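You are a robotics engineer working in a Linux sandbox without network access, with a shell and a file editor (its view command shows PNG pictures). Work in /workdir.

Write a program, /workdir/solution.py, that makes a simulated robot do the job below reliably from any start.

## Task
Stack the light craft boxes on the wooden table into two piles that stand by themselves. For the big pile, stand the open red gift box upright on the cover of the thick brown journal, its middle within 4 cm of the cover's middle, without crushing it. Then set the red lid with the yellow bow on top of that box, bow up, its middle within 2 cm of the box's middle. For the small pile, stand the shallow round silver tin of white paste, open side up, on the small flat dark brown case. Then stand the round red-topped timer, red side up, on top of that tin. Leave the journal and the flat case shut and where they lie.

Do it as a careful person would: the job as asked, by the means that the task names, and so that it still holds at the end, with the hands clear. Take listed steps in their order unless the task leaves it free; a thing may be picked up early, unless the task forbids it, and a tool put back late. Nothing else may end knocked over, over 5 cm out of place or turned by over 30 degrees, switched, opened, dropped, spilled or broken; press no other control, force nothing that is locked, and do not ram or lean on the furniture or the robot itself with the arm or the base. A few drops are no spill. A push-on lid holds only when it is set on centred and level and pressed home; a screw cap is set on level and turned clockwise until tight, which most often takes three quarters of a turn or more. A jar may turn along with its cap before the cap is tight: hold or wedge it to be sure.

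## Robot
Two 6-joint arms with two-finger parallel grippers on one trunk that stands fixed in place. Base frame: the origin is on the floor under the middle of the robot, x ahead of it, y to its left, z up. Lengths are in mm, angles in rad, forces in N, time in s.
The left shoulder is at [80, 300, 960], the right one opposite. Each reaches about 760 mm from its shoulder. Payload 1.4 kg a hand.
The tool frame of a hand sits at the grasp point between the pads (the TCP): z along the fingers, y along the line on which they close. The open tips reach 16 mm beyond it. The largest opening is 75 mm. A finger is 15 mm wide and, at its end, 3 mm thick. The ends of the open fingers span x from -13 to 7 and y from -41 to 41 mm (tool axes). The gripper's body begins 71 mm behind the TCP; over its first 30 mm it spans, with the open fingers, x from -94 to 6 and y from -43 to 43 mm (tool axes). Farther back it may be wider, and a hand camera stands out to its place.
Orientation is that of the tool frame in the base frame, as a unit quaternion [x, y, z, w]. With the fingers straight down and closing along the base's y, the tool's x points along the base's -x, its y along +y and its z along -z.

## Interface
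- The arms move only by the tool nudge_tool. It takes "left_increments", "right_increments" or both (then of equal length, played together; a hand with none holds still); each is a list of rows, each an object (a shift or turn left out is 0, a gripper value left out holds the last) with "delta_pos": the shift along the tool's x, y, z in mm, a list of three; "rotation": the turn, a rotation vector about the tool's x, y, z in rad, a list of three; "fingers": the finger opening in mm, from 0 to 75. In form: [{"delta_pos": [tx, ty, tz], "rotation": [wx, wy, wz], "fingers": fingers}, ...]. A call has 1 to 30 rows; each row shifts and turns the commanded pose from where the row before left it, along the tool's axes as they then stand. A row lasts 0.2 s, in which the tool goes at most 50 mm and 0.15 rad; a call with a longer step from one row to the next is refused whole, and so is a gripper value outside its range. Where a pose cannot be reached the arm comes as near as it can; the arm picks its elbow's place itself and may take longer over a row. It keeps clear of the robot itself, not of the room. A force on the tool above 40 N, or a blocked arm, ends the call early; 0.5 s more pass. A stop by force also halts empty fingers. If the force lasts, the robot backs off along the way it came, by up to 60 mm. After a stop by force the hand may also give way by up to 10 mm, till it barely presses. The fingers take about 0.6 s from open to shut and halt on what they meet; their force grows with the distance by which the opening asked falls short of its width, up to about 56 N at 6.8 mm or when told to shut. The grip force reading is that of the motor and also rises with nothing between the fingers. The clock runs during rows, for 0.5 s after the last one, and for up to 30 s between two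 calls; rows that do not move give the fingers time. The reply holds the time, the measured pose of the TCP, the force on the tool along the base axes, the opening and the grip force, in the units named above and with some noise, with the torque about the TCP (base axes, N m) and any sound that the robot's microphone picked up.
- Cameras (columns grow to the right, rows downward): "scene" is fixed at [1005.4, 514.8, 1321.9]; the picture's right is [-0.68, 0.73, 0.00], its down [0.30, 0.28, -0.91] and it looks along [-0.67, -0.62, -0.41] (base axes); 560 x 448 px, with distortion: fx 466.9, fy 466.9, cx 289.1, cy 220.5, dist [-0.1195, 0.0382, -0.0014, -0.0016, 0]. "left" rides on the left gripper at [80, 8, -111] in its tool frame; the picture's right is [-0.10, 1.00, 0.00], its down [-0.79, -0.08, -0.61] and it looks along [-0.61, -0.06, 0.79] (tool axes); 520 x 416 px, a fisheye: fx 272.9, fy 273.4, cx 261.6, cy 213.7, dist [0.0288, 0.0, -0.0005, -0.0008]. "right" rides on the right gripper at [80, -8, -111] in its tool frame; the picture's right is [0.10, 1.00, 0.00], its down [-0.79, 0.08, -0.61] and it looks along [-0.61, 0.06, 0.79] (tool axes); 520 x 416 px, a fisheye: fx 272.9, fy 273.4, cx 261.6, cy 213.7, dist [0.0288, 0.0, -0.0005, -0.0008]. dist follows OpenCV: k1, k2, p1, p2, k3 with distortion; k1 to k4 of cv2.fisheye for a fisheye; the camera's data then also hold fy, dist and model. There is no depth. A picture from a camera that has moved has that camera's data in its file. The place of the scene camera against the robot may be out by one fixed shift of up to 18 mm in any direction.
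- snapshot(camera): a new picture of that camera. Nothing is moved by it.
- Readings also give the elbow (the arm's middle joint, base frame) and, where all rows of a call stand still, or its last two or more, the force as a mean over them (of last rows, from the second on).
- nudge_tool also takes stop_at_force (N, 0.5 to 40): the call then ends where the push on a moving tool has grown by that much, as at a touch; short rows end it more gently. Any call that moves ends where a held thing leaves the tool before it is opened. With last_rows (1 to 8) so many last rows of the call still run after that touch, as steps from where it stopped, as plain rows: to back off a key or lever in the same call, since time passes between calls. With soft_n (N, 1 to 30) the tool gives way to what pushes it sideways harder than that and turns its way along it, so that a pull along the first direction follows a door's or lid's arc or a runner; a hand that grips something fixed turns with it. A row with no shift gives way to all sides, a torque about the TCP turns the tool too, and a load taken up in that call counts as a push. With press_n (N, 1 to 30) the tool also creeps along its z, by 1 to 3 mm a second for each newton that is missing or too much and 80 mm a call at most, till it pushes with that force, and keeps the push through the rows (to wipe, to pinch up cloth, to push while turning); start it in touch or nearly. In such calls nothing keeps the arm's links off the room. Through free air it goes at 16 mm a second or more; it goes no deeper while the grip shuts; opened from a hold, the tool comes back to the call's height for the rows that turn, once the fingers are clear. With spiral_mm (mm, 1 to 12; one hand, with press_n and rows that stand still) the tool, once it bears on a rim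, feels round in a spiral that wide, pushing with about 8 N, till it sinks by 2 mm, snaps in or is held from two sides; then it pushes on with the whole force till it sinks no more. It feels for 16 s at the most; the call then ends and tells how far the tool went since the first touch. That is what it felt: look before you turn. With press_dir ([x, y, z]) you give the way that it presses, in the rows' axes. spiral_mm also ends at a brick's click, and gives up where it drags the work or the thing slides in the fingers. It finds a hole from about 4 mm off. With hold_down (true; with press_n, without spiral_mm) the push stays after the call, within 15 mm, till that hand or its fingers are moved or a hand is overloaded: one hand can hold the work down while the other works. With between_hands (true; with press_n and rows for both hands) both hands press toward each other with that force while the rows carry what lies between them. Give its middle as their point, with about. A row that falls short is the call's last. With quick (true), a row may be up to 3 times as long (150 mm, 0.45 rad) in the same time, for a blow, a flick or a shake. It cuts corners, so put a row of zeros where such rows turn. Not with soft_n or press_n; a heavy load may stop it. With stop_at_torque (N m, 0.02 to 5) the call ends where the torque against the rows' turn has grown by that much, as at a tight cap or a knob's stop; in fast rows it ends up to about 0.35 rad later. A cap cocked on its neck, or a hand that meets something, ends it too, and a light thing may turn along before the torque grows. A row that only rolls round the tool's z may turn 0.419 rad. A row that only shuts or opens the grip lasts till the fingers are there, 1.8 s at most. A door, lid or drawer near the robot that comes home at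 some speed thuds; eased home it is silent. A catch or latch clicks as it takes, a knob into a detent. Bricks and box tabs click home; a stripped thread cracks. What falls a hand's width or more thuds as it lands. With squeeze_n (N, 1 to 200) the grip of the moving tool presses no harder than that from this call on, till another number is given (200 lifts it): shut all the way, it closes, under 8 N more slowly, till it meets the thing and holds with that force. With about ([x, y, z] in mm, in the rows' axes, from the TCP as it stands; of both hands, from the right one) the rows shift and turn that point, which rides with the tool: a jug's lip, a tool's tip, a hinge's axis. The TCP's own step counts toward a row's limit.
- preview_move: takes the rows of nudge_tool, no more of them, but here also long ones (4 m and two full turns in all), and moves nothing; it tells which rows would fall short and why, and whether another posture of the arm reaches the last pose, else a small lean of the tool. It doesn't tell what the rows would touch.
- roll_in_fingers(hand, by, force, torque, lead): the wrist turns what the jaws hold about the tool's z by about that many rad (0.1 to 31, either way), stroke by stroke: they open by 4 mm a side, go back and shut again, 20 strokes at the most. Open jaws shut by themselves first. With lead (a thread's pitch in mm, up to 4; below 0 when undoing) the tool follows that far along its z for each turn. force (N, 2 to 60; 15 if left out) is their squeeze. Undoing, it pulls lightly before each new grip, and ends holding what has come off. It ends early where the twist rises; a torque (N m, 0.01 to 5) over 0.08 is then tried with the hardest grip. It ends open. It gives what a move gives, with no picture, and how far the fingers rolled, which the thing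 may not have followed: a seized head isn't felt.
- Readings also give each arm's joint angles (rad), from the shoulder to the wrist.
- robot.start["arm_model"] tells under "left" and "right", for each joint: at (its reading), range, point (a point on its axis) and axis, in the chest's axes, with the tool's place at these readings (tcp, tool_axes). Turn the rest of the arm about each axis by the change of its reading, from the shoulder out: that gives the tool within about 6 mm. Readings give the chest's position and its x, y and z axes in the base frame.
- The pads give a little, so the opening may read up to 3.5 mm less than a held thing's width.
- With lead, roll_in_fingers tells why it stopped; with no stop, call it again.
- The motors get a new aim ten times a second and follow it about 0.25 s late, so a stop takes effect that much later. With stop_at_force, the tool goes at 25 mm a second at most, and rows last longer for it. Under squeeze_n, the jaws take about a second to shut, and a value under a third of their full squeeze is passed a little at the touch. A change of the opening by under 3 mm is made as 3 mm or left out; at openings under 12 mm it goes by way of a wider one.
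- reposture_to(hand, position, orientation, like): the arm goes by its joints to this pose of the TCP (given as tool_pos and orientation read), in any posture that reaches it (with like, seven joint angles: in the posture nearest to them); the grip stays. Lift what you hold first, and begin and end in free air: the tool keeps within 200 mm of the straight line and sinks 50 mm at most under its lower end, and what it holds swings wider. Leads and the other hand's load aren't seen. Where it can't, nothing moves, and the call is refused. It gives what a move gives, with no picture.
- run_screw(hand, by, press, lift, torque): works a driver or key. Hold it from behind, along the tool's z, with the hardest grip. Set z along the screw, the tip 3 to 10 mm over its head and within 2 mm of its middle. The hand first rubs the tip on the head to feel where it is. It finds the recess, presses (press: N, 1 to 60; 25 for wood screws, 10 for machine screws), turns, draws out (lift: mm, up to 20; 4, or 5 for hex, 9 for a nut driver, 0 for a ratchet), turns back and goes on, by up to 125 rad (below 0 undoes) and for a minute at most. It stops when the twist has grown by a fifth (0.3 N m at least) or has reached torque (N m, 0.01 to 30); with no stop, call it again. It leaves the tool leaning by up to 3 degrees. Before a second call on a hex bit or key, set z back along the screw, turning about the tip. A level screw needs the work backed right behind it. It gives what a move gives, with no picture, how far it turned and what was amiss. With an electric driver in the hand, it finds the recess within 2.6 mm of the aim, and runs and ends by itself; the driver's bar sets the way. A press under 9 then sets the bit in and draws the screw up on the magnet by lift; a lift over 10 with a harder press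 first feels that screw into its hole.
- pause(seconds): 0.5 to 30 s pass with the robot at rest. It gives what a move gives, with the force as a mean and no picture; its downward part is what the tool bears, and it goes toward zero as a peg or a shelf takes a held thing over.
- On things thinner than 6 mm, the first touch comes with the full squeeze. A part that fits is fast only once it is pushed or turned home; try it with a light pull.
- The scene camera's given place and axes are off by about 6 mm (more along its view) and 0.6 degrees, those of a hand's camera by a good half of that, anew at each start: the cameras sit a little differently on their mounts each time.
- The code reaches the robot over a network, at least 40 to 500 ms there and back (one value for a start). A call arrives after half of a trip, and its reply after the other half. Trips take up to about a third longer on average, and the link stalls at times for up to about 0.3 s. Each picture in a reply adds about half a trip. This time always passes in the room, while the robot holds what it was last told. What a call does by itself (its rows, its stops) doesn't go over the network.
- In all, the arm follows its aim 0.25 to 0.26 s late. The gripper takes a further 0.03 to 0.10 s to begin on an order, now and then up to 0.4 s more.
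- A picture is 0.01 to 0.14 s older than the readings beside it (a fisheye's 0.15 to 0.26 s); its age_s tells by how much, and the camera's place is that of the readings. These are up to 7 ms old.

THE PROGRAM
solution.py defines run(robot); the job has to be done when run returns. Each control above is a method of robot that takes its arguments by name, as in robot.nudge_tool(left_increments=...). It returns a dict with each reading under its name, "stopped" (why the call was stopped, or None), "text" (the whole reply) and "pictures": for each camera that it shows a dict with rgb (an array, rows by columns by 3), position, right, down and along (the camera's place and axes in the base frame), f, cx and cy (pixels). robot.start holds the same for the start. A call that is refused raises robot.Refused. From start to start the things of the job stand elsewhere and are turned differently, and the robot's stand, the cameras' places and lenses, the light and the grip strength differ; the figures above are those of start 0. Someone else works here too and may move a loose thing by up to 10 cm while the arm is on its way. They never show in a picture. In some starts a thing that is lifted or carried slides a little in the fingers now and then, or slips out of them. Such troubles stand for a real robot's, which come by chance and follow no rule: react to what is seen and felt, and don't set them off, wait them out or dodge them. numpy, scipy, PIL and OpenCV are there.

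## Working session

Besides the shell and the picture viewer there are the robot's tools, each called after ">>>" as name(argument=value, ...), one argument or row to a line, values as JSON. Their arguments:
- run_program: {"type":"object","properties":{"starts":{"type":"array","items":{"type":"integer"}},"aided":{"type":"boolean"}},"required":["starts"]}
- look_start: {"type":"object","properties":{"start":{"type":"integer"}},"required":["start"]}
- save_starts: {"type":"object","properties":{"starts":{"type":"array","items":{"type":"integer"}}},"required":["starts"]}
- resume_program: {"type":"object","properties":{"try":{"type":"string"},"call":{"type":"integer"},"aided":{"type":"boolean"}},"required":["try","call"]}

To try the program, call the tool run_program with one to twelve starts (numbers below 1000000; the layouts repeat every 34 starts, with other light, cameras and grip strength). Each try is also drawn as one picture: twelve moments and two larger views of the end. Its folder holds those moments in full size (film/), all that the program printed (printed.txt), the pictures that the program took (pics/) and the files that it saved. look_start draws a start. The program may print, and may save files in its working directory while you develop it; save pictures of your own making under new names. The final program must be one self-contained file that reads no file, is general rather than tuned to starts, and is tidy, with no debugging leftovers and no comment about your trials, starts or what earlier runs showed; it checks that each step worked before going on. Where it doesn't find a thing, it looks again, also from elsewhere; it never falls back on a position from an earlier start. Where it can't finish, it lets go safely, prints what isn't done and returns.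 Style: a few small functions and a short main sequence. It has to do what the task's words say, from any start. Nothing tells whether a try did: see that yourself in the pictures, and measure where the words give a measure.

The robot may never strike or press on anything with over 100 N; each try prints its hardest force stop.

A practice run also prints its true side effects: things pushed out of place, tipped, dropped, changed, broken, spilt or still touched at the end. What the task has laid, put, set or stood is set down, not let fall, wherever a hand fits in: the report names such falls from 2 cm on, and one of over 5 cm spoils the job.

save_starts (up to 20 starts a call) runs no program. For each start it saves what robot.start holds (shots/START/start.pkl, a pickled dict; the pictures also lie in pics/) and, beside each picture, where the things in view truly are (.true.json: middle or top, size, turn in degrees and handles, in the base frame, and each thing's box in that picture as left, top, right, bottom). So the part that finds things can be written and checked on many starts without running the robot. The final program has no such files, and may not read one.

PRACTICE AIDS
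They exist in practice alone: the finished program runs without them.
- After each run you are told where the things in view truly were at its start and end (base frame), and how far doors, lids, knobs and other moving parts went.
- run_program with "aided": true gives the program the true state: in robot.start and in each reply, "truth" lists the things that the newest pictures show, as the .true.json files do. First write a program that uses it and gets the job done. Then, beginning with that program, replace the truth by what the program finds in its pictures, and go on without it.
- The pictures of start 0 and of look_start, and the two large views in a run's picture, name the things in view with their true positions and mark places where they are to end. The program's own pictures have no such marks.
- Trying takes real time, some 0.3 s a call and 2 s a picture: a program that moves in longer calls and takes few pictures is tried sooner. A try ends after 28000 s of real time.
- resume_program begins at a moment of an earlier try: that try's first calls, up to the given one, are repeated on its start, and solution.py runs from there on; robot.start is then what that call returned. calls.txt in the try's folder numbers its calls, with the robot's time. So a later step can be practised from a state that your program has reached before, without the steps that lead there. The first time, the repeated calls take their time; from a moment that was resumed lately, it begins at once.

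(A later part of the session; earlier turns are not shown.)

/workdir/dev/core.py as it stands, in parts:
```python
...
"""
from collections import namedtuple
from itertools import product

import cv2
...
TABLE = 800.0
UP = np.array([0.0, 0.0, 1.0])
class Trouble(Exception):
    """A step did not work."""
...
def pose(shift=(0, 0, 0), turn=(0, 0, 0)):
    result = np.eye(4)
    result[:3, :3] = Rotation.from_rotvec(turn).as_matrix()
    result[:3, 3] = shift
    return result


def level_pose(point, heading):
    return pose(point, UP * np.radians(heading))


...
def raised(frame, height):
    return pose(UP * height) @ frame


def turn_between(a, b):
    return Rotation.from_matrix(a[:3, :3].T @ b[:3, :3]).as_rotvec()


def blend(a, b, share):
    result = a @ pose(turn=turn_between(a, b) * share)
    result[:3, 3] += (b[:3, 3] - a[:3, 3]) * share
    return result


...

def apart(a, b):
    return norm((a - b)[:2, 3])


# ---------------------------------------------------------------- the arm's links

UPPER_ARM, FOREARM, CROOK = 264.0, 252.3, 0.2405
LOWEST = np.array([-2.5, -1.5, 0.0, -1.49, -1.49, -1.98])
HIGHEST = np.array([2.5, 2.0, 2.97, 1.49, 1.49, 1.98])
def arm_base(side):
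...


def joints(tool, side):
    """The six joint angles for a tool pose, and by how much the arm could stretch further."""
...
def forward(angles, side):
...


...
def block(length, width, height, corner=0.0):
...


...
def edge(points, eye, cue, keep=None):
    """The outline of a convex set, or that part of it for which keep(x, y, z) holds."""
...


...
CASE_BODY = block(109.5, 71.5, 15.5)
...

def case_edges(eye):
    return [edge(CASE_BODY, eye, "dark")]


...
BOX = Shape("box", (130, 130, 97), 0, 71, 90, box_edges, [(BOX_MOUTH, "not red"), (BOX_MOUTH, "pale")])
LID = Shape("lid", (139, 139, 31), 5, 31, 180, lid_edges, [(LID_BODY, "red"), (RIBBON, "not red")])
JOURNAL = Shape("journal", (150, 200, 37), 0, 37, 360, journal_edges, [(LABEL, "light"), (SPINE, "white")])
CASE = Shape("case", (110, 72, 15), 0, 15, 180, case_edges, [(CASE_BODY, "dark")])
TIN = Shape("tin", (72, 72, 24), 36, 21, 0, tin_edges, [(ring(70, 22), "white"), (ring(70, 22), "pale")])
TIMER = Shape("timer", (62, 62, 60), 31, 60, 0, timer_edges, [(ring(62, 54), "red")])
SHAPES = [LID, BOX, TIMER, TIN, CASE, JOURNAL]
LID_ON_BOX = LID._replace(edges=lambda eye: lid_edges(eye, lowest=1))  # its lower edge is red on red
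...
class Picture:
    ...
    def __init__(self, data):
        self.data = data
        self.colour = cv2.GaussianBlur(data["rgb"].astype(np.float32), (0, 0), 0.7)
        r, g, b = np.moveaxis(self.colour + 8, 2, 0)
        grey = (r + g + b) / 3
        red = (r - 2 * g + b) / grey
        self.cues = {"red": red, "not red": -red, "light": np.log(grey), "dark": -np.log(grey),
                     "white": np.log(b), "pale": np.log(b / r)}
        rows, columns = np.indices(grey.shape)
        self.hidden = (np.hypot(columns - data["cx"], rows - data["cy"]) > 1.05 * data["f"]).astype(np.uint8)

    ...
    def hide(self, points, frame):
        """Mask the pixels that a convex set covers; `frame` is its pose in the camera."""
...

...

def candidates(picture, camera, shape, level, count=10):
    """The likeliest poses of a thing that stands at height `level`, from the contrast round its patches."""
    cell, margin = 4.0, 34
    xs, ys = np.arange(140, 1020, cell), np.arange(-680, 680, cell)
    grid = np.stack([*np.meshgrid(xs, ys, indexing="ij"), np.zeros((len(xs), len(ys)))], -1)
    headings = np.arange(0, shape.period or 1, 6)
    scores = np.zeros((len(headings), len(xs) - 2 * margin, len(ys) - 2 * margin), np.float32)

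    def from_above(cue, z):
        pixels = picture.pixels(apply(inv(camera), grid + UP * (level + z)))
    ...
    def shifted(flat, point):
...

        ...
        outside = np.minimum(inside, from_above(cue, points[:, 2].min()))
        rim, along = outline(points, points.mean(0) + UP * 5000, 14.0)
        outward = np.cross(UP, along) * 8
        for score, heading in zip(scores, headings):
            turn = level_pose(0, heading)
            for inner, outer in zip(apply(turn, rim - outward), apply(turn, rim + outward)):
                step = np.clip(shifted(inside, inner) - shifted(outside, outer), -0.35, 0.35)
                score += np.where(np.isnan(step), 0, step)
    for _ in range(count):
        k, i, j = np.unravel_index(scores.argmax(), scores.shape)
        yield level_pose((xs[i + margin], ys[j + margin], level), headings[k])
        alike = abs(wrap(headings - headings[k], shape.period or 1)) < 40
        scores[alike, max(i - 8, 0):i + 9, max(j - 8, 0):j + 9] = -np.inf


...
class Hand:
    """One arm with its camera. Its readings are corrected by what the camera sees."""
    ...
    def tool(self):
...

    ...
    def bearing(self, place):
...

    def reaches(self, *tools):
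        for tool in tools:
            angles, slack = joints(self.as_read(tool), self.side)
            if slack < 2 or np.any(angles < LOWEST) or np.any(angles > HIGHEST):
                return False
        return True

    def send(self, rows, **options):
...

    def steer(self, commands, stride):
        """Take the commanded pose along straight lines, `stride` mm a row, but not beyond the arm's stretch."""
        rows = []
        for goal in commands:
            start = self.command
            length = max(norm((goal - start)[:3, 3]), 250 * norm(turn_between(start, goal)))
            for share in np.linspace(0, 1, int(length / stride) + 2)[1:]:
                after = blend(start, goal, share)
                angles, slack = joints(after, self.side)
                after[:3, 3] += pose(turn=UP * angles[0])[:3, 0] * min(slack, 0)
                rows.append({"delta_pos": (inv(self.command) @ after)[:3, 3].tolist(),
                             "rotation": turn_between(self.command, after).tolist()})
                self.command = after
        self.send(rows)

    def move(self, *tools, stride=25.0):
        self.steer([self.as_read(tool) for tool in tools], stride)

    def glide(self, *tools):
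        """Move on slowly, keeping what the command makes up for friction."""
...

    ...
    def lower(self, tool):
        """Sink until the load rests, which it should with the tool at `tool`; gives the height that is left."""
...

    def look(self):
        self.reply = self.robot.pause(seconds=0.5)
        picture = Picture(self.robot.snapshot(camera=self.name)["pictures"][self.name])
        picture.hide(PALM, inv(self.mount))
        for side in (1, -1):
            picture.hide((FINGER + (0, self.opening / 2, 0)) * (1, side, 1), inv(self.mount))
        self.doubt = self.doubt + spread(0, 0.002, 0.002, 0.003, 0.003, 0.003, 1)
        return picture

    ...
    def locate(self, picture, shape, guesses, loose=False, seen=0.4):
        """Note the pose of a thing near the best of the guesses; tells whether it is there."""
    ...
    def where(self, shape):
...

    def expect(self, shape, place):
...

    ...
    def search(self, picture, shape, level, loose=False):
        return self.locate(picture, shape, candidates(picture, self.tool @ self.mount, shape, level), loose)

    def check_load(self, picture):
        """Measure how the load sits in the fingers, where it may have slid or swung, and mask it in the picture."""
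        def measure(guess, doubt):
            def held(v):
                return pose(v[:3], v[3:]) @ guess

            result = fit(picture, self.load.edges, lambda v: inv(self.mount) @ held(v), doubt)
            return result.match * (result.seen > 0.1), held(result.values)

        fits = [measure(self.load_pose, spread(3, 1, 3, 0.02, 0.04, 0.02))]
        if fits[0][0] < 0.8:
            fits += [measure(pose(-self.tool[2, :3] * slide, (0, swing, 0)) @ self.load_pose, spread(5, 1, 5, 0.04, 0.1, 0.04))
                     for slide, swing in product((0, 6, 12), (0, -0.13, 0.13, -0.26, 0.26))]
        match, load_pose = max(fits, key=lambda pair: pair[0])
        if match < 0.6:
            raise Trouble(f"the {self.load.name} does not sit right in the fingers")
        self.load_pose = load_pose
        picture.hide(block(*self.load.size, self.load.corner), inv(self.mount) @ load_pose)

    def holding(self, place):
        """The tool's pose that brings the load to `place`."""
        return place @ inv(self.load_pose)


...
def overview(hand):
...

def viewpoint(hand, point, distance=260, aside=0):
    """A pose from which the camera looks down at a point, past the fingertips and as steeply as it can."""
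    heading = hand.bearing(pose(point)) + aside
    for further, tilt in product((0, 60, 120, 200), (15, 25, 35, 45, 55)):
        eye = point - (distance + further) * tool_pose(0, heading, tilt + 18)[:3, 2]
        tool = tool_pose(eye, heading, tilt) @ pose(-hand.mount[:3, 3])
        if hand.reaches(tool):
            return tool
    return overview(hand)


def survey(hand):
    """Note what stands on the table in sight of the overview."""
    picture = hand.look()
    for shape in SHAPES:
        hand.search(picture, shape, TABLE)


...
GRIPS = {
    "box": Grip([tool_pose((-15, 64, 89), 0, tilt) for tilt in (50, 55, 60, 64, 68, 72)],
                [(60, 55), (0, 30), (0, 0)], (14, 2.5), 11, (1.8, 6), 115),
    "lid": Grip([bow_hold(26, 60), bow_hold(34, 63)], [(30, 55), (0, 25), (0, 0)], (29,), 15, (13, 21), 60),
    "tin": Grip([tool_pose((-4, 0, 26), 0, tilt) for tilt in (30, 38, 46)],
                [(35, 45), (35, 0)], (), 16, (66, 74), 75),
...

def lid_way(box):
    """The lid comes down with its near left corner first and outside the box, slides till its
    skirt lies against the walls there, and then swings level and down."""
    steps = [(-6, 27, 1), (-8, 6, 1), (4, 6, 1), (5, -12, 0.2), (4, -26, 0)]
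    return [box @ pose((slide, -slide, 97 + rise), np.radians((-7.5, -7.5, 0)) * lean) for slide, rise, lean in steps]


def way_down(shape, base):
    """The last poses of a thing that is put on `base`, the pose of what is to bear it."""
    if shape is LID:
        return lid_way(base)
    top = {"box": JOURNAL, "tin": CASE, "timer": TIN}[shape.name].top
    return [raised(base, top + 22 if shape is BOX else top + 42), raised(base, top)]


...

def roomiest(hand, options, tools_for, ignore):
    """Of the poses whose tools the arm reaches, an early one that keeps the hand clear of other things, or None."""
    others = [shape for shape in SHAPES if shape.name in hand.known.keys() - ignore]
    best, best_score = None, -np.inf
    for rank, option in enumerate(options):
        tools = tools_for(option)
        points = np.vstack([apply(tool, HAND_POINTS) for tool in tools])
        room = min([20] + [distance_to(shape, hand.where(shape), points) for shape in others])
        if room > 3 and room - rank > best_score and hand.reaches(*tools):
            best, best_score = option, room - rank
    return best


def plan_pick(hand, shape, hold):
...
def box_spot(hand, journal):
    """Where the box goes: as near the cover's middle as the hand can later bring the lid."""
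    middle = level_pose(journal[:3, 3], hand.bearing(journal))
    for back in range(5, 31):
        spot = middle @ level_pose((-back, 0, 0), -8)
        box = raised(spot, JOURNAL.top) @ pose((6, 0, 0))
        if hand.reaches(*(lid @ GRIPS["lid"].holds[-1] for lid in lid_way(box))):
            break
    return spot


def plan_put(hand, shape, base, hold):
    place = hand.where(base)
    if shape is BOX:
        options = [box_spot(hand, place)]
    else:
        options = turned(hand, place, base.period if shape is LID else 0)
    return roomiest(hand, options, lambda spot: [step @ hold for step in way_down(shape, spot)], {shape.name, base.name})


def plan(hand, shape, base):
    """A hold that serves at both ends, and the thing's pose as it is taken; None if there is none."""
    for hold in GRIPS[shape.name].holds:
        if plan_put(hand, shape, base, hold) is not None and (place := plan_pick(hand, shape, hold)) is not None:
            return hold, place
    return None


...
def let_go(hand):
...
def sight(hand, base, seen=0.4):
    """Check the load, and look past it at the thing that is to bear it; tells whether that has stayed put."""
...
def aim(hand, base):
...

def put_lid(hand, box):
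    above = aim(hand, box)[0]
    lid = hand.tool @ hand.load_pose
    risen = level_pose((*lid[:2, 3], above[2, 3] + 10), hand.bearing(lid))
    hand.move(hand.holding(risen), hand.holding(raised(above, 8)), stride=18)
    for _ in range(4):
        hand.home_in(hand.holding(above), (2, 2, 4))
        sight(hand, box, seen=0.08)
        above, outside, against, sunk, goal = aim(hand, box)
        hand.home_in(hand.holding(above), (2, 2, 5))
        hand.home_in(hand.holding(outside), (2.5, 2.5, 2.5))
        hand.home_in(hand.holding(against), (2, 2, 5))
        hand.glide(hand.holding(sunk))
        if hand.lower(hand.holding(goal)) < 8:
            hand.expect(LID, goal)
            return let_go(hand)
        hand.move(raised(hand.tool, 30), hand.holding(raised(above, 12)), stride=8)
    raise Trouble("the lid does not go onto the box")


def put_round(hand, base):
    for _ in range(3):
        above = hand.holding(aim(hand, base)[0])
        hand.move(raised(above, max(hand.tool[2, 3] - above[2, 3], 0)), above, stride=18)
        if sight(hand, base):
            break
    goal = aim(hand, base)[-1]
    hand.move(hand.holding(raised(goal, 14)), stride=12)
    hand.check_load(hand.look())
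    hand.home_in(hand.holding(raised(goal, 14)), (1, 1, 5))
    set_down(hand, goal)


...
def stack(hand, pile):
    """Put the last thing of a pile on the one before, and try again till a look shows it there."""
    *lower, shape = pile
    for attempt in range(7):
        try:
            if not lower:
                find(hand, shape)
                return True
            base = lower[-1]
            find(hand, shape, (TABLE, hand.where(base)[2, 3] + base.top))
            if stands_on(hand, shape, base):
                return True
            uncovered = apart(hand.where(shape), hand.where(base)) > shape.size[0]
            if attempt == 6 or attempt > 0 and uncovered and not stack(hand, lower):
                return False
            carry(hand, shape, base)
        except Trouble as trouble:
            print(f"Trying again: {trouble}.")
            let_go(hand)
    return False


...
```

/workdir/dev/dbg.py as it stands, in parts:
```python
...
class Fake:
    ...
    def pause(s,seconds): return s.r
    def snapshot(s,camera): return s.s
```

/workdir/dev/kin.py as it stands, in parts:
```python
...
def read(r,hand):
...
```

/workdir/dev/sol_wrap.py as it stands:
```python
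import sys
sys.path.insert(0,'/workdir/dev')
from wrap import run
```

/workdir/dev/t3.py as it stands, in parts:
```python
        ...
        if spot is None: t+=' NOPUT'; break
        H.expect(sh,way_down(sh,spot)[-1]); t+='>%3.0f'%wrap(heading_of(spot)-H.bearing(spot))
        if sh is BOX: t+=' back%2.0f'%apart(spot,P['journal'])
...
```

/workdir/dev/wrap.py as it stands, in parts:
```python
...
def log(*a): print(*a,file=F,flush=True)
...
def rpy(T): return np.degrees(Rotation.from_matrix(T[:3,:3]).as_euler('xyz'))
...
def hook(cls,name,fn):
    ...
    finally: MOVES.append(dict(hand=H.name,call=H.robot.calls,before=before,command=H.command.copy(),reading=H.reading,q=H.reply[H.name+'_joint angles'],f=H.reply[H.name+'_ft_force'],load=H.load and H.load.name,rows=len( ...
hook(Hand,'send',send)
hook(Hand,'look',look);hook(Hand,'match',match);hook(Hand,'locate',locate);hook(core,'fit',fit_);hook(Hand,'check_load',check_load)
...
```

```bash
cd /workdir; cat > dev/exp6.py <<'E'
import sys,pickle,time; sys.path.insert(0,'/workdir/dev')
from core import *
np.set_printoptions(precision=1,suppress=True)
def run(robot):
    M={m['call']:m for m in pickle.load(open('/workdir/runs/022_start13/moves.pkl','rb'))}
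    S={'c':M[145]['command']}; B=M[146]['command']; u=(B-S['c'])[:3,3]*(1,1,0); u/=norm(u)
    def go(b,n,tag):
        a=S['c']; S['c']=b
        P=[blend(a,b,x) for x in np.linspace(0,1,n+1)]
        r=robot.nudge_tool(left_increments=[{"delta_pos":(inv(p)@q)[:3,3].tolist(),"rotation":turn_between(p,q).tolist()} for p,q in zip(P,P[1:])])
        o=[]
        for i in range(4):
            s=robot.snapshot(camera='left'); t=[t for t in s['truth'] if 'paste' in t['name']][0]
            o.append('%d/%d'%(t['centre'][2],s['pictures']['left']['position'][2])); time.sleep(0.25)
        print(tag,'slack %.0f'%joints(b,1)[1],' '.join(o))
    go(raised(S['c'],60),4,'up')
    go(blend(S['c'],raised(B,50),.5),5,'out70')
    for i in range(5): go(pose(u*8-UP*8)@S['c'],2,'diag')
    go(pose(u*20)@S['c'],2,'out20')
    go(pose(-u*60)@S['c'],4,'back60')
E
cp dev/exp6.py solution.py
```

```text
(no output)
```

>>> resume_program(
  try="022_start13",
  call=145,
  aided=true,
)

```text
start 13: the program ran to its end; ended at 207 s after 45 calls; force stops 0; side effects: paste tin is still touched; picture: runs/025_start13/film.png
truly, at the start (base frame, mm): keepsake box middle [516.0, -363.0, 848.0], turned 79.0 degrees; junk journal cover top [733.0, -176.0, 837.0], turned 169.0 degrees; box lid middle [430.0, -146.0, 826.0], turned -89.0 degrees; tin of solid paste middle [433.0, -6.0, 812.0], turned -165.0 degrees; ink pad middle [560.0, -22.0, 807.0], turned 0.0 degrees; kitchen timer middle [498.0, 138.0, 817.0], turned 129.0 degrees; dial middle [498.0, 138.0, 848.0], turned to 0.0 degrees (shut 0.0, open 355.0); wooden clapper middle [498.0, 580.0, 821.0], turned -90.0 degrees
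truly, at the end (base frame, mm): keepsake box middle [741.0, -185.0, 886.0], turned 93.0 degrees; box lid middle [742.0, -185.0, 934.0], turned -177.0 degrees; tin of solid paste middle [499.0, -14.0, 881.0], turned -157.0 degrees; ink pad middle [560.0, -22.0, 807.0], turned 0.0 degrees; kitchen timer middle [498.0, 138.0, 817.0], turned 129.0 degrees; ink pad lid middle [560.0, -22.0, 814.0], turned to -0.0 degrees (shut 0.0, open 180.0); dial middle [498.0, 138.0, 848.0], turned to 0.0 degrees (shut 0.0, open 355.0); journal cover middle [733.0, -176.0, 836.0], turned to -0.0 degrees (shut 0.0, open 115.0); junk journal middle [730.0, -176.0, 817.0], turned 169.0 degrees; filler flap middle [790.0, 238.0, 914.0], turned to 0.0 degrees (shut 0.0, open 125.0); spray button middle [793.0, 250.0, 943.0], slid to -0.0 (shut 0.0, open 5.0); steam dial middle [797.0, 269.0, 945.0], turned to 0.0 degrees (shut 0.0, open 120.0)
truly, parts that move: dial turns from 0 (shut) to 355 (open) degrees: 0 at the start, 0 to 0 on the way, 0 at the end; ink pad lid turns from 0 (shut) to 180 (open) degrees: -0 at the start, -0 to -0 on the way, -0 at the end; journal cover turns from 0 (shut) to 115 (open) degrees: -0 at the start, -0 to -0 on the way, -0 at the end; spray button slides from 0 (shut) to 5 (open) mm: -0 at the start, -0 to -0 on the way, -0 at the end; filler flap turns from 0 (shut) to 125 (open) degrees: 0 at the start, 0 to 0 on the way, 0 at the end; steam dial turns from 0 (shut) to 120 (open) degrees: 0 at the start, 0 to 0 on the way, 0 at the end; heat dial turns from 0 (shut) to 270 (open) degrees: 0 at the start, 0 to 0 on the way, 0 at the end
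up slack 83 933/1013 933/1013 933/1013 933/1013
out70 slack 38 933/1010 933/1010 933/1010 933/1010
diag slack 35 923/1001 924/1001 924/1001 924/1001
diag slack 33 916/995 916/995 916/995 916/995
diag slack 30 908/986 908/986 908/986 908/986
diag slack 26 899/978 899/978 899/978 899/978
diag slack 23 891/970 891/970 891/970 891/970
out20 slack 6 871/973 880/972 891/971 894/973
back60 slack 56 914/959 905/959 894/959 883/959
```

```bash
cd /workdir/dev; cp core.py core_v2.py; cp sol_wrap.py ../solution.py; python3 - <<'E'
s=open('core.py').read()
def rep(a,b,n=1):
    global s
    assert s.count(a)==n,(s.count(a),a); s=s.replace(a,b)
rep('from collections import namedtuple\n','from collections import namedtuple\nfrom contextlib import suppress\n')
rep('''def apart(a, b):
    return norm((a - b)[:2, 3])
''','''def apart(a, b):
    return norm((a - b)[:2, 3])


def travel(a, b):
    """The length of a move, with a turn counted as an arc of 250 mm radius."""
    return max(norm((b - a)[:3, 3]), 250 * norm(turn_between(a, b)))
''')
rep('''def case_edges(eye):
    return [edge(CASE_BODY, eye, "dark")]''','''def case_edges(eye):
    """The glossy top is no darker than wood in shadow, but it is greyer."""
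    return [edge(CASE_BODY, eye, "drab")]''')
rep('''"white": np.log(b), "pale": np.log(b / r)}''','''"white": np.log(b), "pale": np.log(b / r), "drab": np.log(b / r ** 2)}''')
rep('SHAPES = [LID, BOX, TIMER, TIN, CASE, JOURNAL]','SHAPES = [LID, BOX, TIMER, TIN, JOURNAL, CASE]')
rep('''def candidates(picture, camera, shape, level, count=10):
    """The likeliest poses of a thing that stands at height `level`, from the contrast round its patches."""''',
'''def candidates(picture, camera, shape, level, centre, radius, count=10):
    """The likeliest poses of a thing at height `level` within a circle, from the contrast round its patches."""''')
rep('''    for _ in range(count):
        k, i, j''','''    scores[:, shifted(norm((grid - centre)[..., :2], axis=-1), np.zeros(2)) > radius] = -np.inf
    for _ in range(count):
        k, i, j''')
rep('''        return self.locate(picture, shape, candidates(picture, self.tool @ self.mount, shape, level), loose)''',
'''        radius = 720 if shape in (CASE, TIN, TIMER) else 860
        guesses = candidates(picture, self.tool @ self.mount, shape, level, arm_base(self.side), radius)
        return self.locate(picture, shape, guesses, loose)''')
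rep('''    def reaches(self, *tools):''','''    def reaches(self, *tools, spare=2):''')
rep('if slack < 2 or np.any','if slack < spare or np.any')
a=s.index('    def steer('); b=s.index('    def move(')
s=s[:a]+'''    def steer(self, commands, stride):
        """Take the commanded pose along straight lines, as far as the joints allow, about `stride` mm
        a row. Near full stretch, where the elbow would have to race, the rows are shorter."""
        rows, last = [], joints(self.command, self.side)[0]
        for start, goal in zip([self.command, *commands], commands):
            for share in np.linspace(0, 1, int(travel(start, goal) / 3) + 2)[1:]:
                angles = np.clip(joints(blend(start, goal, share), self.side)[0], LOWEST, HIGHEST)
                after = forward(angles, self.side)
                if share == 1 or max(travel(self.command, after), 250 * abs(angles - last).max()) > stride:
                    rows.append({"delta_pos": (inv(self.command) @ after)[:3, 3].tolist(),
                                 "rotation": turn_between(self.command, after).tolist()})
                    self.command, last = after, angles
        self.send(rows)

'''+s[b:]
rep('''    def look(self):
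        self.reply = self.robot.pause(seconds=0.5)''','''    def look(self):
        """Let the soft arm come to rest and take a picture, with the hand masked."""
        self.reply = self.robot.pause(seconds=1.5)''')
rep('''        self.load_pose = load_pose
        picture.hide(block(*self.load.size, self.load.corner), inv(self.mount) @ load_pose)
''','''        self.load_pose = load_pose
        self.mask(picture, self.load, self.tool @ load_pose)

    def mask(self, picture, shape, place):
        picture.hide(block(*shape.size, shape.corner), inv(self.tool @ self.mount) @ place)
''')
rep('''        if hand.reaches(tool):
            return tool''','''        if hand.reaches(tool, spare=15):
            return tool''')
rep('''    for shape in SHAPES:
        hand.search(picture, shape, TABLE)''','''    for shape in SHAPES:
        if hand.search(picture, shape, TABLE):
            hand.mask(picture, shape, hand.where(shape))''')
rep('(14, 2.5), 11, (1.8, 6)','(14, 3.2), 12, (1.8, 6)')
a=s.index('def lid_way('); b=s.index('def way_down(')
s=s[:a]+'''def lid_way(box):
    """The lid comes down a slant, on which no joint turns back, with its near left corner lowest, till
    its skirt lies against the walls there. The last two poses swing it level and take it home."""
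    slant = [(slide, 8 - slide, 1) for slide in (-40, -20, -11, -5, 0, 4)]
    return [box @ pose((slide, -slide, 97 + rise), np.radians((-7.5, -7.5, 0)) * lean)
            for slide, rise, lean in slant + [(5, -12, 0.2), (4, -26, 0)]]


'''+s[b:]
rep('def roomiest(hand, options, tools_for, ignore):','def roomiest(hand, options, tools_for, ignore, spare=2):')
rep('and hand.reaches(*tools):','and hand.reaches(*tools, spare=spare):')
rep('def plan_put(hand, shape, base, hold):','def plan_put(hand, shape, base, hold, spare=2):')
rep('''    return roomiest(hand, options, lambda spot: [step @ hold for step in way_down(shape, spot)], {shape.name, base.name})
''','''
    def tools_for(spot):
        return [step @ hold for step in way_down(shape, spot)]

    return roomiest(hand, options, tools_for, {shape.name, base.name}, spare)
''')
rep('''    for hold in GRIPS[shape.name].holds:
        if plan_put(hand, shape, base, hold) is not None and (place := plan_pick(hand, shape, hold)) is not None:
            return hold, place
    return None''','''    picks = [(hold, plan_pick(hand, shape, hold)) for hold in GRIPS[shape.name].holds]
    for spare, (hold, place) in product((25, 18, 10, 2), picks):
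        if place is not None and plan_put(hand, shape, base, hold, spare) is not None:
            return hold, place
    return None''')
a=s.index('def put_lid('); b=s.index('def put_round(')
s=s[:a]+'''def put_lid(hand, box):
    far = aim(hand, box)[0]
    lid = hand.tool @ hand.load_pose
    hand.move(hand.holding(level_pose((*lid[:2, 3], far[2, 3]), hand.bearing(lid))), stride=18)
    for _ in range(5):
        far, near = aim(hand, box)[:2]
        hand.move(hand.holding(far), hand.holding(near), stride=18)
        sight(hand, box, seen=0.08)
        far, near, *slant, sunk, goal = aim(hand, box)
        if apart(hand.tool @ hand.load_pose, near) < 12:
            for step in slant + [sunk]:
                hand.glide(hand.holding(step))
            if hand.lower(hand.holding(goal)) < 8:
                hand.expect(LID, goal)
                return let_go(hand)
        hand.move(raised(hand.tool, far[2, 3] - (hand.tool @ hand.load_pose)[2, 3]), stride=8)
    raise Trouble("the lid does not go onto the box")


'''+s[b:]
rep('''            print(f"Trying again: {trouble}.")
            let_go(hand)''','''            print(f"Trying again: {trouble}.")
            with suppress(Trouble):
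                let_go(hand)''')
a=s.index('def run(')
s=s[:a]+'''def withdraw(hand):
    with suppress(Trouble):
        hand.move(raised(hand.tool, max(970 - hand.tool[2, 3], 0)), overview(hand))


def run(robot):
    right, left = Hand(robot, "right"), Hand(robot, "left")
    withdraw(right)
    withdraw(left)
    for hand, pile in [(right, (JOURNAL, BOX, LID)), (left, (CASE, TIN, TIMER))]:
        survey(hand)
        for height in (1, 2, 3):
            if not stack(hand, pile[:height]):
                print("Not done: the pile of " + ", ".join(shape.name for shape in pile) + " is unfinished.")
                break
        withdraw(hand)
'''
open('core.py','w').write(s)
E
sed -i "s/t+='>%3.0f'%wrap(heading_of(spot)-H.bearing(spot))/t+='>%3.0f s%2.0f'%(wrap(heading_of(spot)-H.bearing(spot)),min(joints(x@hold,H.side)[1] for x in way_down(sh,spot)))/" t3.py; time python3 t3.py; grep -n "shape in (" core.py
```

```text
 0 | box t50 h  37> -8 s39 back 5 | lid t60 h  59> -8 s98 | tin t30 h  -1> -5 s26 | timer t38 h  -6> -5 s52
 1 | box t68 h   7> -8 s30 back 5 | lid t63 h -63> -8 s42 | tin t30 h  -5> -4 s68 | timer t30 h   5> -4 s60
 2 | box t60 h -22> -8 s40 back 5 | lid t60 h -22> -8 s61 | tin t30 h  -4>  3 s65 | timer t30 h   2>  3 s57
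 3 | box t60 h  43> -8 s34 back 5 | lid t60 h -37> -8 s55 | tin t30 h  -3> -5 s86 | timer t30 h  -5> -5 s77
 4 | box t72 h  11> -8 s33 back 5 | lid t63 h  34> -8 s34 | tin t30 h   1>  2 s36 | timer t30 h   7>  2 s28
 5 | box t60 h  30> -8 s39 back 5 | lid t60 h -29> -8 s60 | tin t38 h   6>  2 s41 | timer t38 h  -6>  2 s34
 6 | box t60 h -38> -8 s28 back 5 | lid t60 h -27> -8 s49 | tin t30 h   7>  3 s55 | timer t30 h  -7>  3 s47
 7 | box t50 h  15> -8 s45 back 5 | lid t60 h  52> -8 s105 | tin t30 h  -7> 13 s98 | timer t30 h   6> -2 s91
 8 | box t68 h  30> -8 s36 back 5 | lid t60 h -14> -8 s31 | tin t30 h   6> -5 s96 | timer t30 h   1> -5 s87
 9 | box t68 h   1> -8 s37 back 5 | lid t60 h -24> -8 s32 | tin t38 h -17>  1 s54 | timer t38 h   1>  1 s47
10 | box t50 h  -9> -8 s47 back 5 | lid t60 h  48> -8 s107 | tin t30 h   5>  7 s161 | timer t30 h   4>  7 s151
11 | box t55 h  17> -8 s43 back 5 | lid t60 h -29> -8 s83 | tin t30 h  -7> -5 s27 | timer t38 h  -5> -5 s53
12 | box t60 h -12> -8 s38 back 5 | lid t60 h  44> -8 s59 | tin t30 h   3>  4 s25 | timer t38 h  -2>  4 s51
13 | box t64 h  -3> -8 s32 back 5 | lid t60 h  68> -8 s40 | tin t38 h  -6>  3 s38 | timer t38 h  -1>  3 s31
14 | box t60 h -42> -8 s43 back 5 | lid t60 h  13> -8 s64 | tin t30 h  -7>  3 s43 | timer t30 h   1>  3 s35
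15 | box t64 h  -2> -8 s27 back 5 | lid t60 h  61> -8 s35 | tin t30 h  -6>  6 s48 | timer t30 h  -0>  6 s40
16 | box t72 h  25> -8 s34 back 5 | lid t63 h -58> -8 s35 | tin t30 h   4>  3 s29 | timer t38 h   5>  3 s56
17 | box t50 h -19> -8 s63 back 5 | lid t60 h -27> -8 s122 | tin t30 h  -0>  6 s113 | timer t30 h  -4>  6 s103
18 | box t72 h  10> -8 s20 back 5 | lid t63 h -23> -8 s21 | tin t30 h  -1>  1 s30 | timer t38 h   7>  1 s57
19 | box t50 h  -7> -8 s29 back 5 | lid t60 h  49> -8 s88 | tin t30 h   2> -2 s72 | timer t30 h  -4> -2 s64
20 | box t50 h  11> -8 s39 back 5 | lid t60 h -25> -8 s98 | tin t30 h   1>  7 s36 | timer t30 h  -7>  7 s28
21 | box t60 h  -4> -8 s37 back 5 | lid t60 h -30> -8 s58 | tin t30 h  -3> -3 s55 | timer t30 h  -5> -3 s47
22 | box t50 h   5> -8 s27 back 5 | lid t60 h  56> -8 s86 | tin t30 h  -1>-19 s64 | timer t30 h -19> -4 s60
23 | box t72 h  20> -8 s23 back 5 | lid t63 h -35> -8 s24 | tin t30 h  15>  3 s118 | timer t30 h  -2>  3 s108
24 | box t72 h  -5> -8 s 7 back11 | lid t63 h -82> -8 s 9 | tin t30 h   3> -4 s34 | timer t30 h   7> -4 s26
25 | box t72 h  -7> -8 s18 back 5 | lid t63 h  56> -8 s19 | tin t30 h  -5>  6 s83 | timer t30 h  -7>  6 s74
26 | box t60 h -12> -8 s36 back 5 | lid t60 h  63> -8 s57 | tin t30 h  36> -4 s94 | timer t30 h  -3> -4 s85
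27 | box t72 h  -2> -8 s 7 back29 | lid t63 h  38> -8 s 8 | tin t30 h   7>  5 s26 | timer t38 h   7>  5 s53
28 | box t72 h -10> -8 s29 back 5 | lid t63 h  25> -8 s30 | tin t30 h   4>  6 s79 | timer t30 h   2>  6 s70
29 | box t60 h -20> -8 s35 back 5 | lid t60 h  69> -8 s56 | tin t30 h  -5> -1 s27 | timer t38 h   4> -1 s54
30 | box t72 h  13> -8 s36 back 5 | lid t63 h  -9> -8 s37 | tin t30 h  -4>  1 s42 | timer t30 h   4>  1 s34
31 | box t60 h -29> -8 s43 back 5 | lid NONE[25, 35, 45]True> -8 s82 | tin t30 h   5>  7 s48 | timer t30 h   4>  7 s40
32 | box t68 h  44> -8 s30 back 5 | lid t63 h  47> -8 s43 | tin t30 h  19>  7 s32 | timer t38 h   7>  7 s58
33 | box t64 h  -3> -8 s33 back 5 | lid t60 h  18> -8 s40 | tin t30 h   2> -1 s26 | timer t38 h   2> -1 s53
556:        radius = 720 if shape in (CASE, TIN, TIMER) else 860
real	0m4.273s
user	0m4.400s
sys	0m0.040s
```

```bash
cd /workdir/dev; python3 - <<'E'
s=open('core.py').read()
def rep(a,b,n=1):
    global s
    assert s.count(a)==n,(s.count(a),a); s=s.replace(a,b)
rep('shape in (CASE, TIN, TIMER)','shape.name in ("case", "tin", "timer")')
rep('for lid in lid_way(box))):','for lid in lid_way(box)), spare=max(30 - back, 2)):')
open('core.py','w').write(s)
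w=open('wrap.py').read()
w=w.replace("hook(Hand,'send',send)","""def glide(old,H,*tools):
    old(H,*tools)
    if H.load is LID:
        d=inv(H.where(BOX))@H.tool@H.load_pose; g=inv(H.where(BOX))@tools[-1]@H.load_pose
        log('   glide goal',g[:3,3]-UP*97,'at',d[:3,3]-UP*97,rpy(d),'lead',(H.command-H.reading)[:3,3],'slack %.0f'%joints(H.reading,H.side)[1])
hook(Hand,'glide',glide)
hook(Hand,'send',send)""")
open('wrap.py','w').write(w)
E
python3 t3.py | grep -E "^(18|23|24|25|27|28)"
```

```text
18 | box t72 h  10> -8 s24 back10 | lid t63 h -23> -8 s26 | tin t30 h  -1>  1 s30 | timer t38 h   7>  1 s57
23 | box t72 h  20> -8 s27 back 9 | lid t63 h -35> -8 s28 | tin t30 h  15>  3 s118 | timer t30 h  -2>  3 s108
24 | box t72 h  -5> -8 s16 back20 | lid t63 h -82> -8 s17 | tin t30 h   3> -4 s34 | timer t30 h   7> -4 s26
25 | box t72 h  -7> -8 s24 back11 | lid t63 h  56> -8 s25 | tin t30 h  -5>  6 s83 | timer t30 h  -7>  6 s74
27 | box t72 h  -2> -8 s 7 back29 | lid t63 h  38> -8 s 8 | tin t30 h   7>  5 s26 | timer t38 h   7>  5 s53
28 | box t72 h -10> -8 s30 back 6 | lid t63 h  25> -8 s31 | tin t30 h   4>  6 s79 | timer t30 h   2>  6 s70
```

>>> run_program(
  starts=[24,31,8,27],
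  aided=true,
)

```text
start 24: the program ran to its end; ended at 234 s after 169 calls; force stops 0; side effects: none; picture: runs/026_start24/film.png
truly, at the start (base frame, mm): keepsake box middle [556.0, -295.0, 848.0], turned 86.0 degrees; junk journal cover top [782.0, -129.0, 837.0], turned -77.0 degrees; box lid middle [476.0, -105.0, 826.0], turned 123.0 degrees; tin of solid paste middle [437.0, 69.0, 812.0], turned -58.0 degrees; ink pad middle [575.0, 72.0, 807.0], turned 92.0 degrees; kitchen timer middle [518.0, 300.0, 817.0], turned 127.0 degrees; dial middle [518.0, 300.0, 848.0], turned to 0.0 degrees (shut 0.0, open 355.0); ink pad lid middle [575.0, 72.0, 814.0], turned to -0.0 degrees (shut 0.0, open 180.0); wooden clapper middle [498.0, 630.0, 821.0], turned -90.0 degrees; filler flap middle [790.0, 288.0, 914.0], turned to 0.0 degrees (shut 0.0, open 125.0); spray button middle [793.0, 300.0, 943.0], slid to -0.0 (shut 0.0, open 5.0); steam dial middle [797.0, 319.0, 945.0], turned to 0.0 degrees (shut 0.0, open 120.0); iron middle [807.0, 362.0, 880.0], turned -102.0 degrees; heat dial middle [810.0, 376.0, 885.0], turned to 0.0 degrees (shut 0.0, open 270.0); filling cup middle [710.0, -353.0, 847.0], turned 90.0 degrees
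truly, at the end (base frame, mm): keepsake box middle [767.0, -138.0, 886.0], turned 99.0 degrees; box lid middle [767.0, -137.0, 934.0], turned -171.0 degrees; tin of solid paste middle [582.0, 72.0, 828.0], turned -58.0 degrees; ink pad middle [576.0, 72.0, 807.0], turned 92.0 degrees; kitchen timer middle [583.0, 71.0, 853.0], turned 99.0 degrees; dial middle [583.0, 71.0, 884.0], turned to 0.0 degrees (shut 0.0, open 355.0); ink pad lid middle [576.0, 72.0, 814.0], turned to -0.0 degrees (shut 0.0, open 180.0)
truly, parts that move: dial turns from 0 (shut) to 355 (open) degrees: 0 at the start, 0 to 0 on the way, 0 at the end; ink pad lid turns from 0 (shut) to 180 (open) degrees: -0 at the start, -0 to -0 on the way, -0 at the end; filler flap turns from 0 (shut) to 125 (open) degrees: 0 at the start, 0 to 0 on the way, 0 at the end; spray button slides from 0 (shut) to 5 (open) mm: -0 at the start, -0 to -0 on the way, -0 at the end; steam dial turns from 0 (shut) to 120 (open) degrees: 0 at the start, 0 to 0 on the way, 0 at the end; heat dial turns from 0 (shut) to 270 (open) degrees: 0 at the start, 0 to 0 on the way, 0 at the end; journal cover turns from 0 (shut) to 115 (open) degrees: -0 at the start, -0 to -0 on the way, -0 at the end; trigger turns from 0 (shut) to 17 (open) degrees: -0 at the start, -0 to -0 on the way, -0 at the end

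start 31: the program ran to its end; ended at 405 s after 251 calls; force stops 0; side effects: none; picture: runs/026_start31/film.png
truly, at the start (base frame, mm): keepsake box middle [513.0, -303.0, 848.0], turned 61.0 degrees; junk journal cover top [709.0, -187.0, 837.0], turned -179.0 degrees; box lid middle [508.0, -121.0, 826.0], turned 93.0 degrees; tin of solid paste middle [429.0, 47.0, 812.0], turned 106.0 degrees; ink pad middle [591.0, 164.0, 807.0], turned 83.0 degrees; kitchen timer middle [393.0, 238.0, 817.0], turned 38.0 degrees; dial middle [393.0, 238.0, 848.0], turned to 0.0 degrees (shut 0.0, open 355.0); ink pad lid middle [591.0, 164.0, 814.0], turned to -0.0 degrees (shut 0.0, open 180.0); wooden clapper middle [498.0, 580.0, 821.0], turned -90.0 degrees
truly, at the end (base frame, mm): keepsake box middle [722.0, -190.0, 886.0], turned 93.0 degrees; box lid middle [723.0, -189.0, 934.0], turned 2.0 degrees; tin of solid paste middle [594.0, 165.0, 828.0], turned 128.0 degrees; ink pad middle [592.0, 164.0, 807.0], turned 83.0 degrees; kitchen timer middle [595.0, 164.0, 853.0], turned 47.0 degrees; dial middle [595.0, 164.0, 884.0], turned to 0.0 degrees (shut 0.0, open 355.0); ink pad lid middle [592.0, 164.0, 814.0], turned to -0.0 degrees (shut 0.0, open 180.0)
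truly, parts that move: dial turns from 0 (shut) to 355 (open) degrees: 0 at the start, 0 to 0 on the way, 0 at the end; ink pad lid turns from 0 (shut) to 180 (open) degrees: -0 at the start, -0 to -0 on the way, -0 at the end; journal cover turns from 0 (shut) to 115 (open) degrees: -0 at the start, -0 to -0 on the way, -0 at the end; trigger turns from 0 (shut) to 17 (open) degrees: -0 at the start, -0 to -0 on the way, -0 at the end; filler flap turns from 0 (shut) to 125 (open) degrees: 0 at the start, 0 to 0 on the way, 0 at the end; spray button slides from 0 (shut) to 5 (open) mm: -0 at the start, -0 to -0 on the way, -0 at the end; steam dial turns from 0 (shut) to 120 (open) degrees: 0 at the start, 0 to 0 on the way, 0 at the end; heat dial turns from 0 (shut) to 270 (open) degrees: 0 at the start, 0 to 0 on the way, 0 at the end
Trying again: the right hand has lost its load.
Trying again: the lid is no longer where it was.
Trying again: the lid is no longer where it was.
Trying again: the lid is no longer where it was.
Trying again: the left hand has lost its load.

start 8: the program ran to its end; ended at 225 s after 176 calls; force stops 0; side effects: none; picture: runs/026_start8/film.png
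truly, at the start (base frame, mm): keepsake box middle [442.0, -335.0, 848.0], turned -65.0 degrees; junk journal cover top [736.0, -145.0, 837.0], turned 88.0 degrees; box lid middle [473.0, -75.0, 826.0], turned 15.0 degrees; tin of solid paste middle [416.0, 69.0, 812.0], turned 168.0 degrees; ink pad middle [514.0, 97.0, 807.0], turned -89.0 degrees; kitchen timer middle [480.0, 214.0, 817.0], turned 154.0 degrees; dial middle [480.0, 214.0, 848.0], turned to 0.0 degrees (shut 0.0, open 355.0); ink pad lid middle [514.0, 97.0, 814.0], turned to -0.0 degrees (shut 0.0, open 180.0); wooden clapper middle [498.0, 630.0, 821.0], turned -90.0 degrees
truly, at the end (base frame, mm): keepsake box middle [738.0, -149.0, 886.0], turned -80.0 degrees; box lid middle [738.0, -148.0, 934.0], turned 11.0 degrees; tin of solid paste middle [518.0, 95.0, 828.0], turned 169.0 degrees; ink pad middle [514.0, 97.0, 807.0], turned -89.0 degrees; kitchen timer middle [518.0, 94.0, 853.0], turned 140.0 degrees; dial middle [518.0, 94.0, 884.0], turned to 0.0 degrees (shut 0.0, open 355.0); ink pad lid middle [514.0, 97.0, 814.0], turned to -0.0 degrees (shut 0.0, open 180.0)
truly, parts that move: dial turns from 0 (shut) to 355 (open) degrees: 0 at the start, 0 to 0 on the way, 0 at the end; ink pad lid turns from 0 (shut) to 180 (open) degrees: -0 at the start, -0 to -0 on the way, -0 at the end; journal cover turns from 0 (shut) to 115 (open) degrees: -0 at the start, -0 to -0 on the way, -0 at the end; trigger turns from 0 (shut) to 17 (open) degrees: -0 at the start, -0 to -0 on the way, -0 at the end; filler flap turns from 0 (shut) to 125 (open) degrees: 0 at the start, 0 to 0 on the way, 0 at the end; spray button slides from 0 (shut) to 5 (open) mm: -0 at the start, -0 to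 -0 on the way, -0 at the end; steam dial turns from 0 (shut) to 120 (open) degrees: 0 at the start, 0 to 0 on the way, 0 at the end; heat dial turns from 0 (shut) to 270 (open) degrees: 0 at the start, 0 to 0 on the way, 0 at the end

start 27: the program ran to its end; ended at 315 s after 205 calls; force stops 0; side effects: none; picture: runs/026_start27/film.png
truly, at the start (base frame, mm): keepsake box middle [496.0, -294.0, 848.0], turned -1.0 degrees; junk journal cover top [780.0, -56.0, 837.0], turned -166.0 degrees; box lid middle [482.0, -73.0, 826.0], turned 66.0 degrees; tin of solid paste middle [450.0, 216.0, 812.0], turned -5.0 degrees; ink pad middle [594.0, 98.0, 807.0], turned 29.0 degrees; kitchen timer middle [617.0, 224.0, 817.0], turned -121.0 degrees; ink pad lid middle [594.0, 98.0, 814.0], turned to -0.0 degrees (shut 0.0, open 180.0); dial middle [617.0, 224.0, 848.0], turned to 0.0 degrees (shut 0.0, open 355.0)
truly, at the end (base frame, mm): keepsake box middle [750.0, -65.0, 886.0], turned 21.0 degrees; box lid middle [751.0, -65.0, 934.0], turned 21.0 degrees; tin of solid paste middle [603.0, 94.0, 828.0], turned -11.0 degrees; ink pad middle [595.0, 97.0, 807.0], turned 29.0 degrees; kitchen timer middle [604.0, 94.0, 853.0], turned -123.0 degrees; dial middle [604.0, 94.0, 884.0], turned to 0.0 degrees (shut 0.0, open 355.0); ink pad lid middle [595.0, 97.0, 814.0], turned to -0.0 degrees (shut 0.0, open 180.0)
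truly, parts that move: ink pad lid turns from 0 (shut) to 180 (open) degrees: -0 at the start, -0 to -0 on the way, -0 at the end; dial turns from 0 (shut) to 355 (open) degrees: 0 at the start, 0 to 0 on the way, 0 at the end; journal cover turns from 0 (shut) to 115 (open) degrees: -0 at the start, -0 to -0 on the way, -0 at the end; trigger turns from 0 (shut) to 17 (open) degrees: -0 at the start, -0 to -0 on the way, -0 at the end; filler flap turns from 0 (shut) to 125 (open) degrees: 0 at the start, 0 to 0 on the way, 0 at the end; spray button slides from 0 (shut) to 5 (open) mm: -0 at the start, -0 to -0 on the way, -0 at the end; steam dial turns from 0 (shut) to 120 (open) degrees: 0 at the start, 0 to 0 on the way, 0 at the end; heat dial turns from 0 (shut) to 270 (open) degrees: 0 at the start, 0 to 0 on the way, 0 at the end
Trying again: the left hand has lost its load.
```

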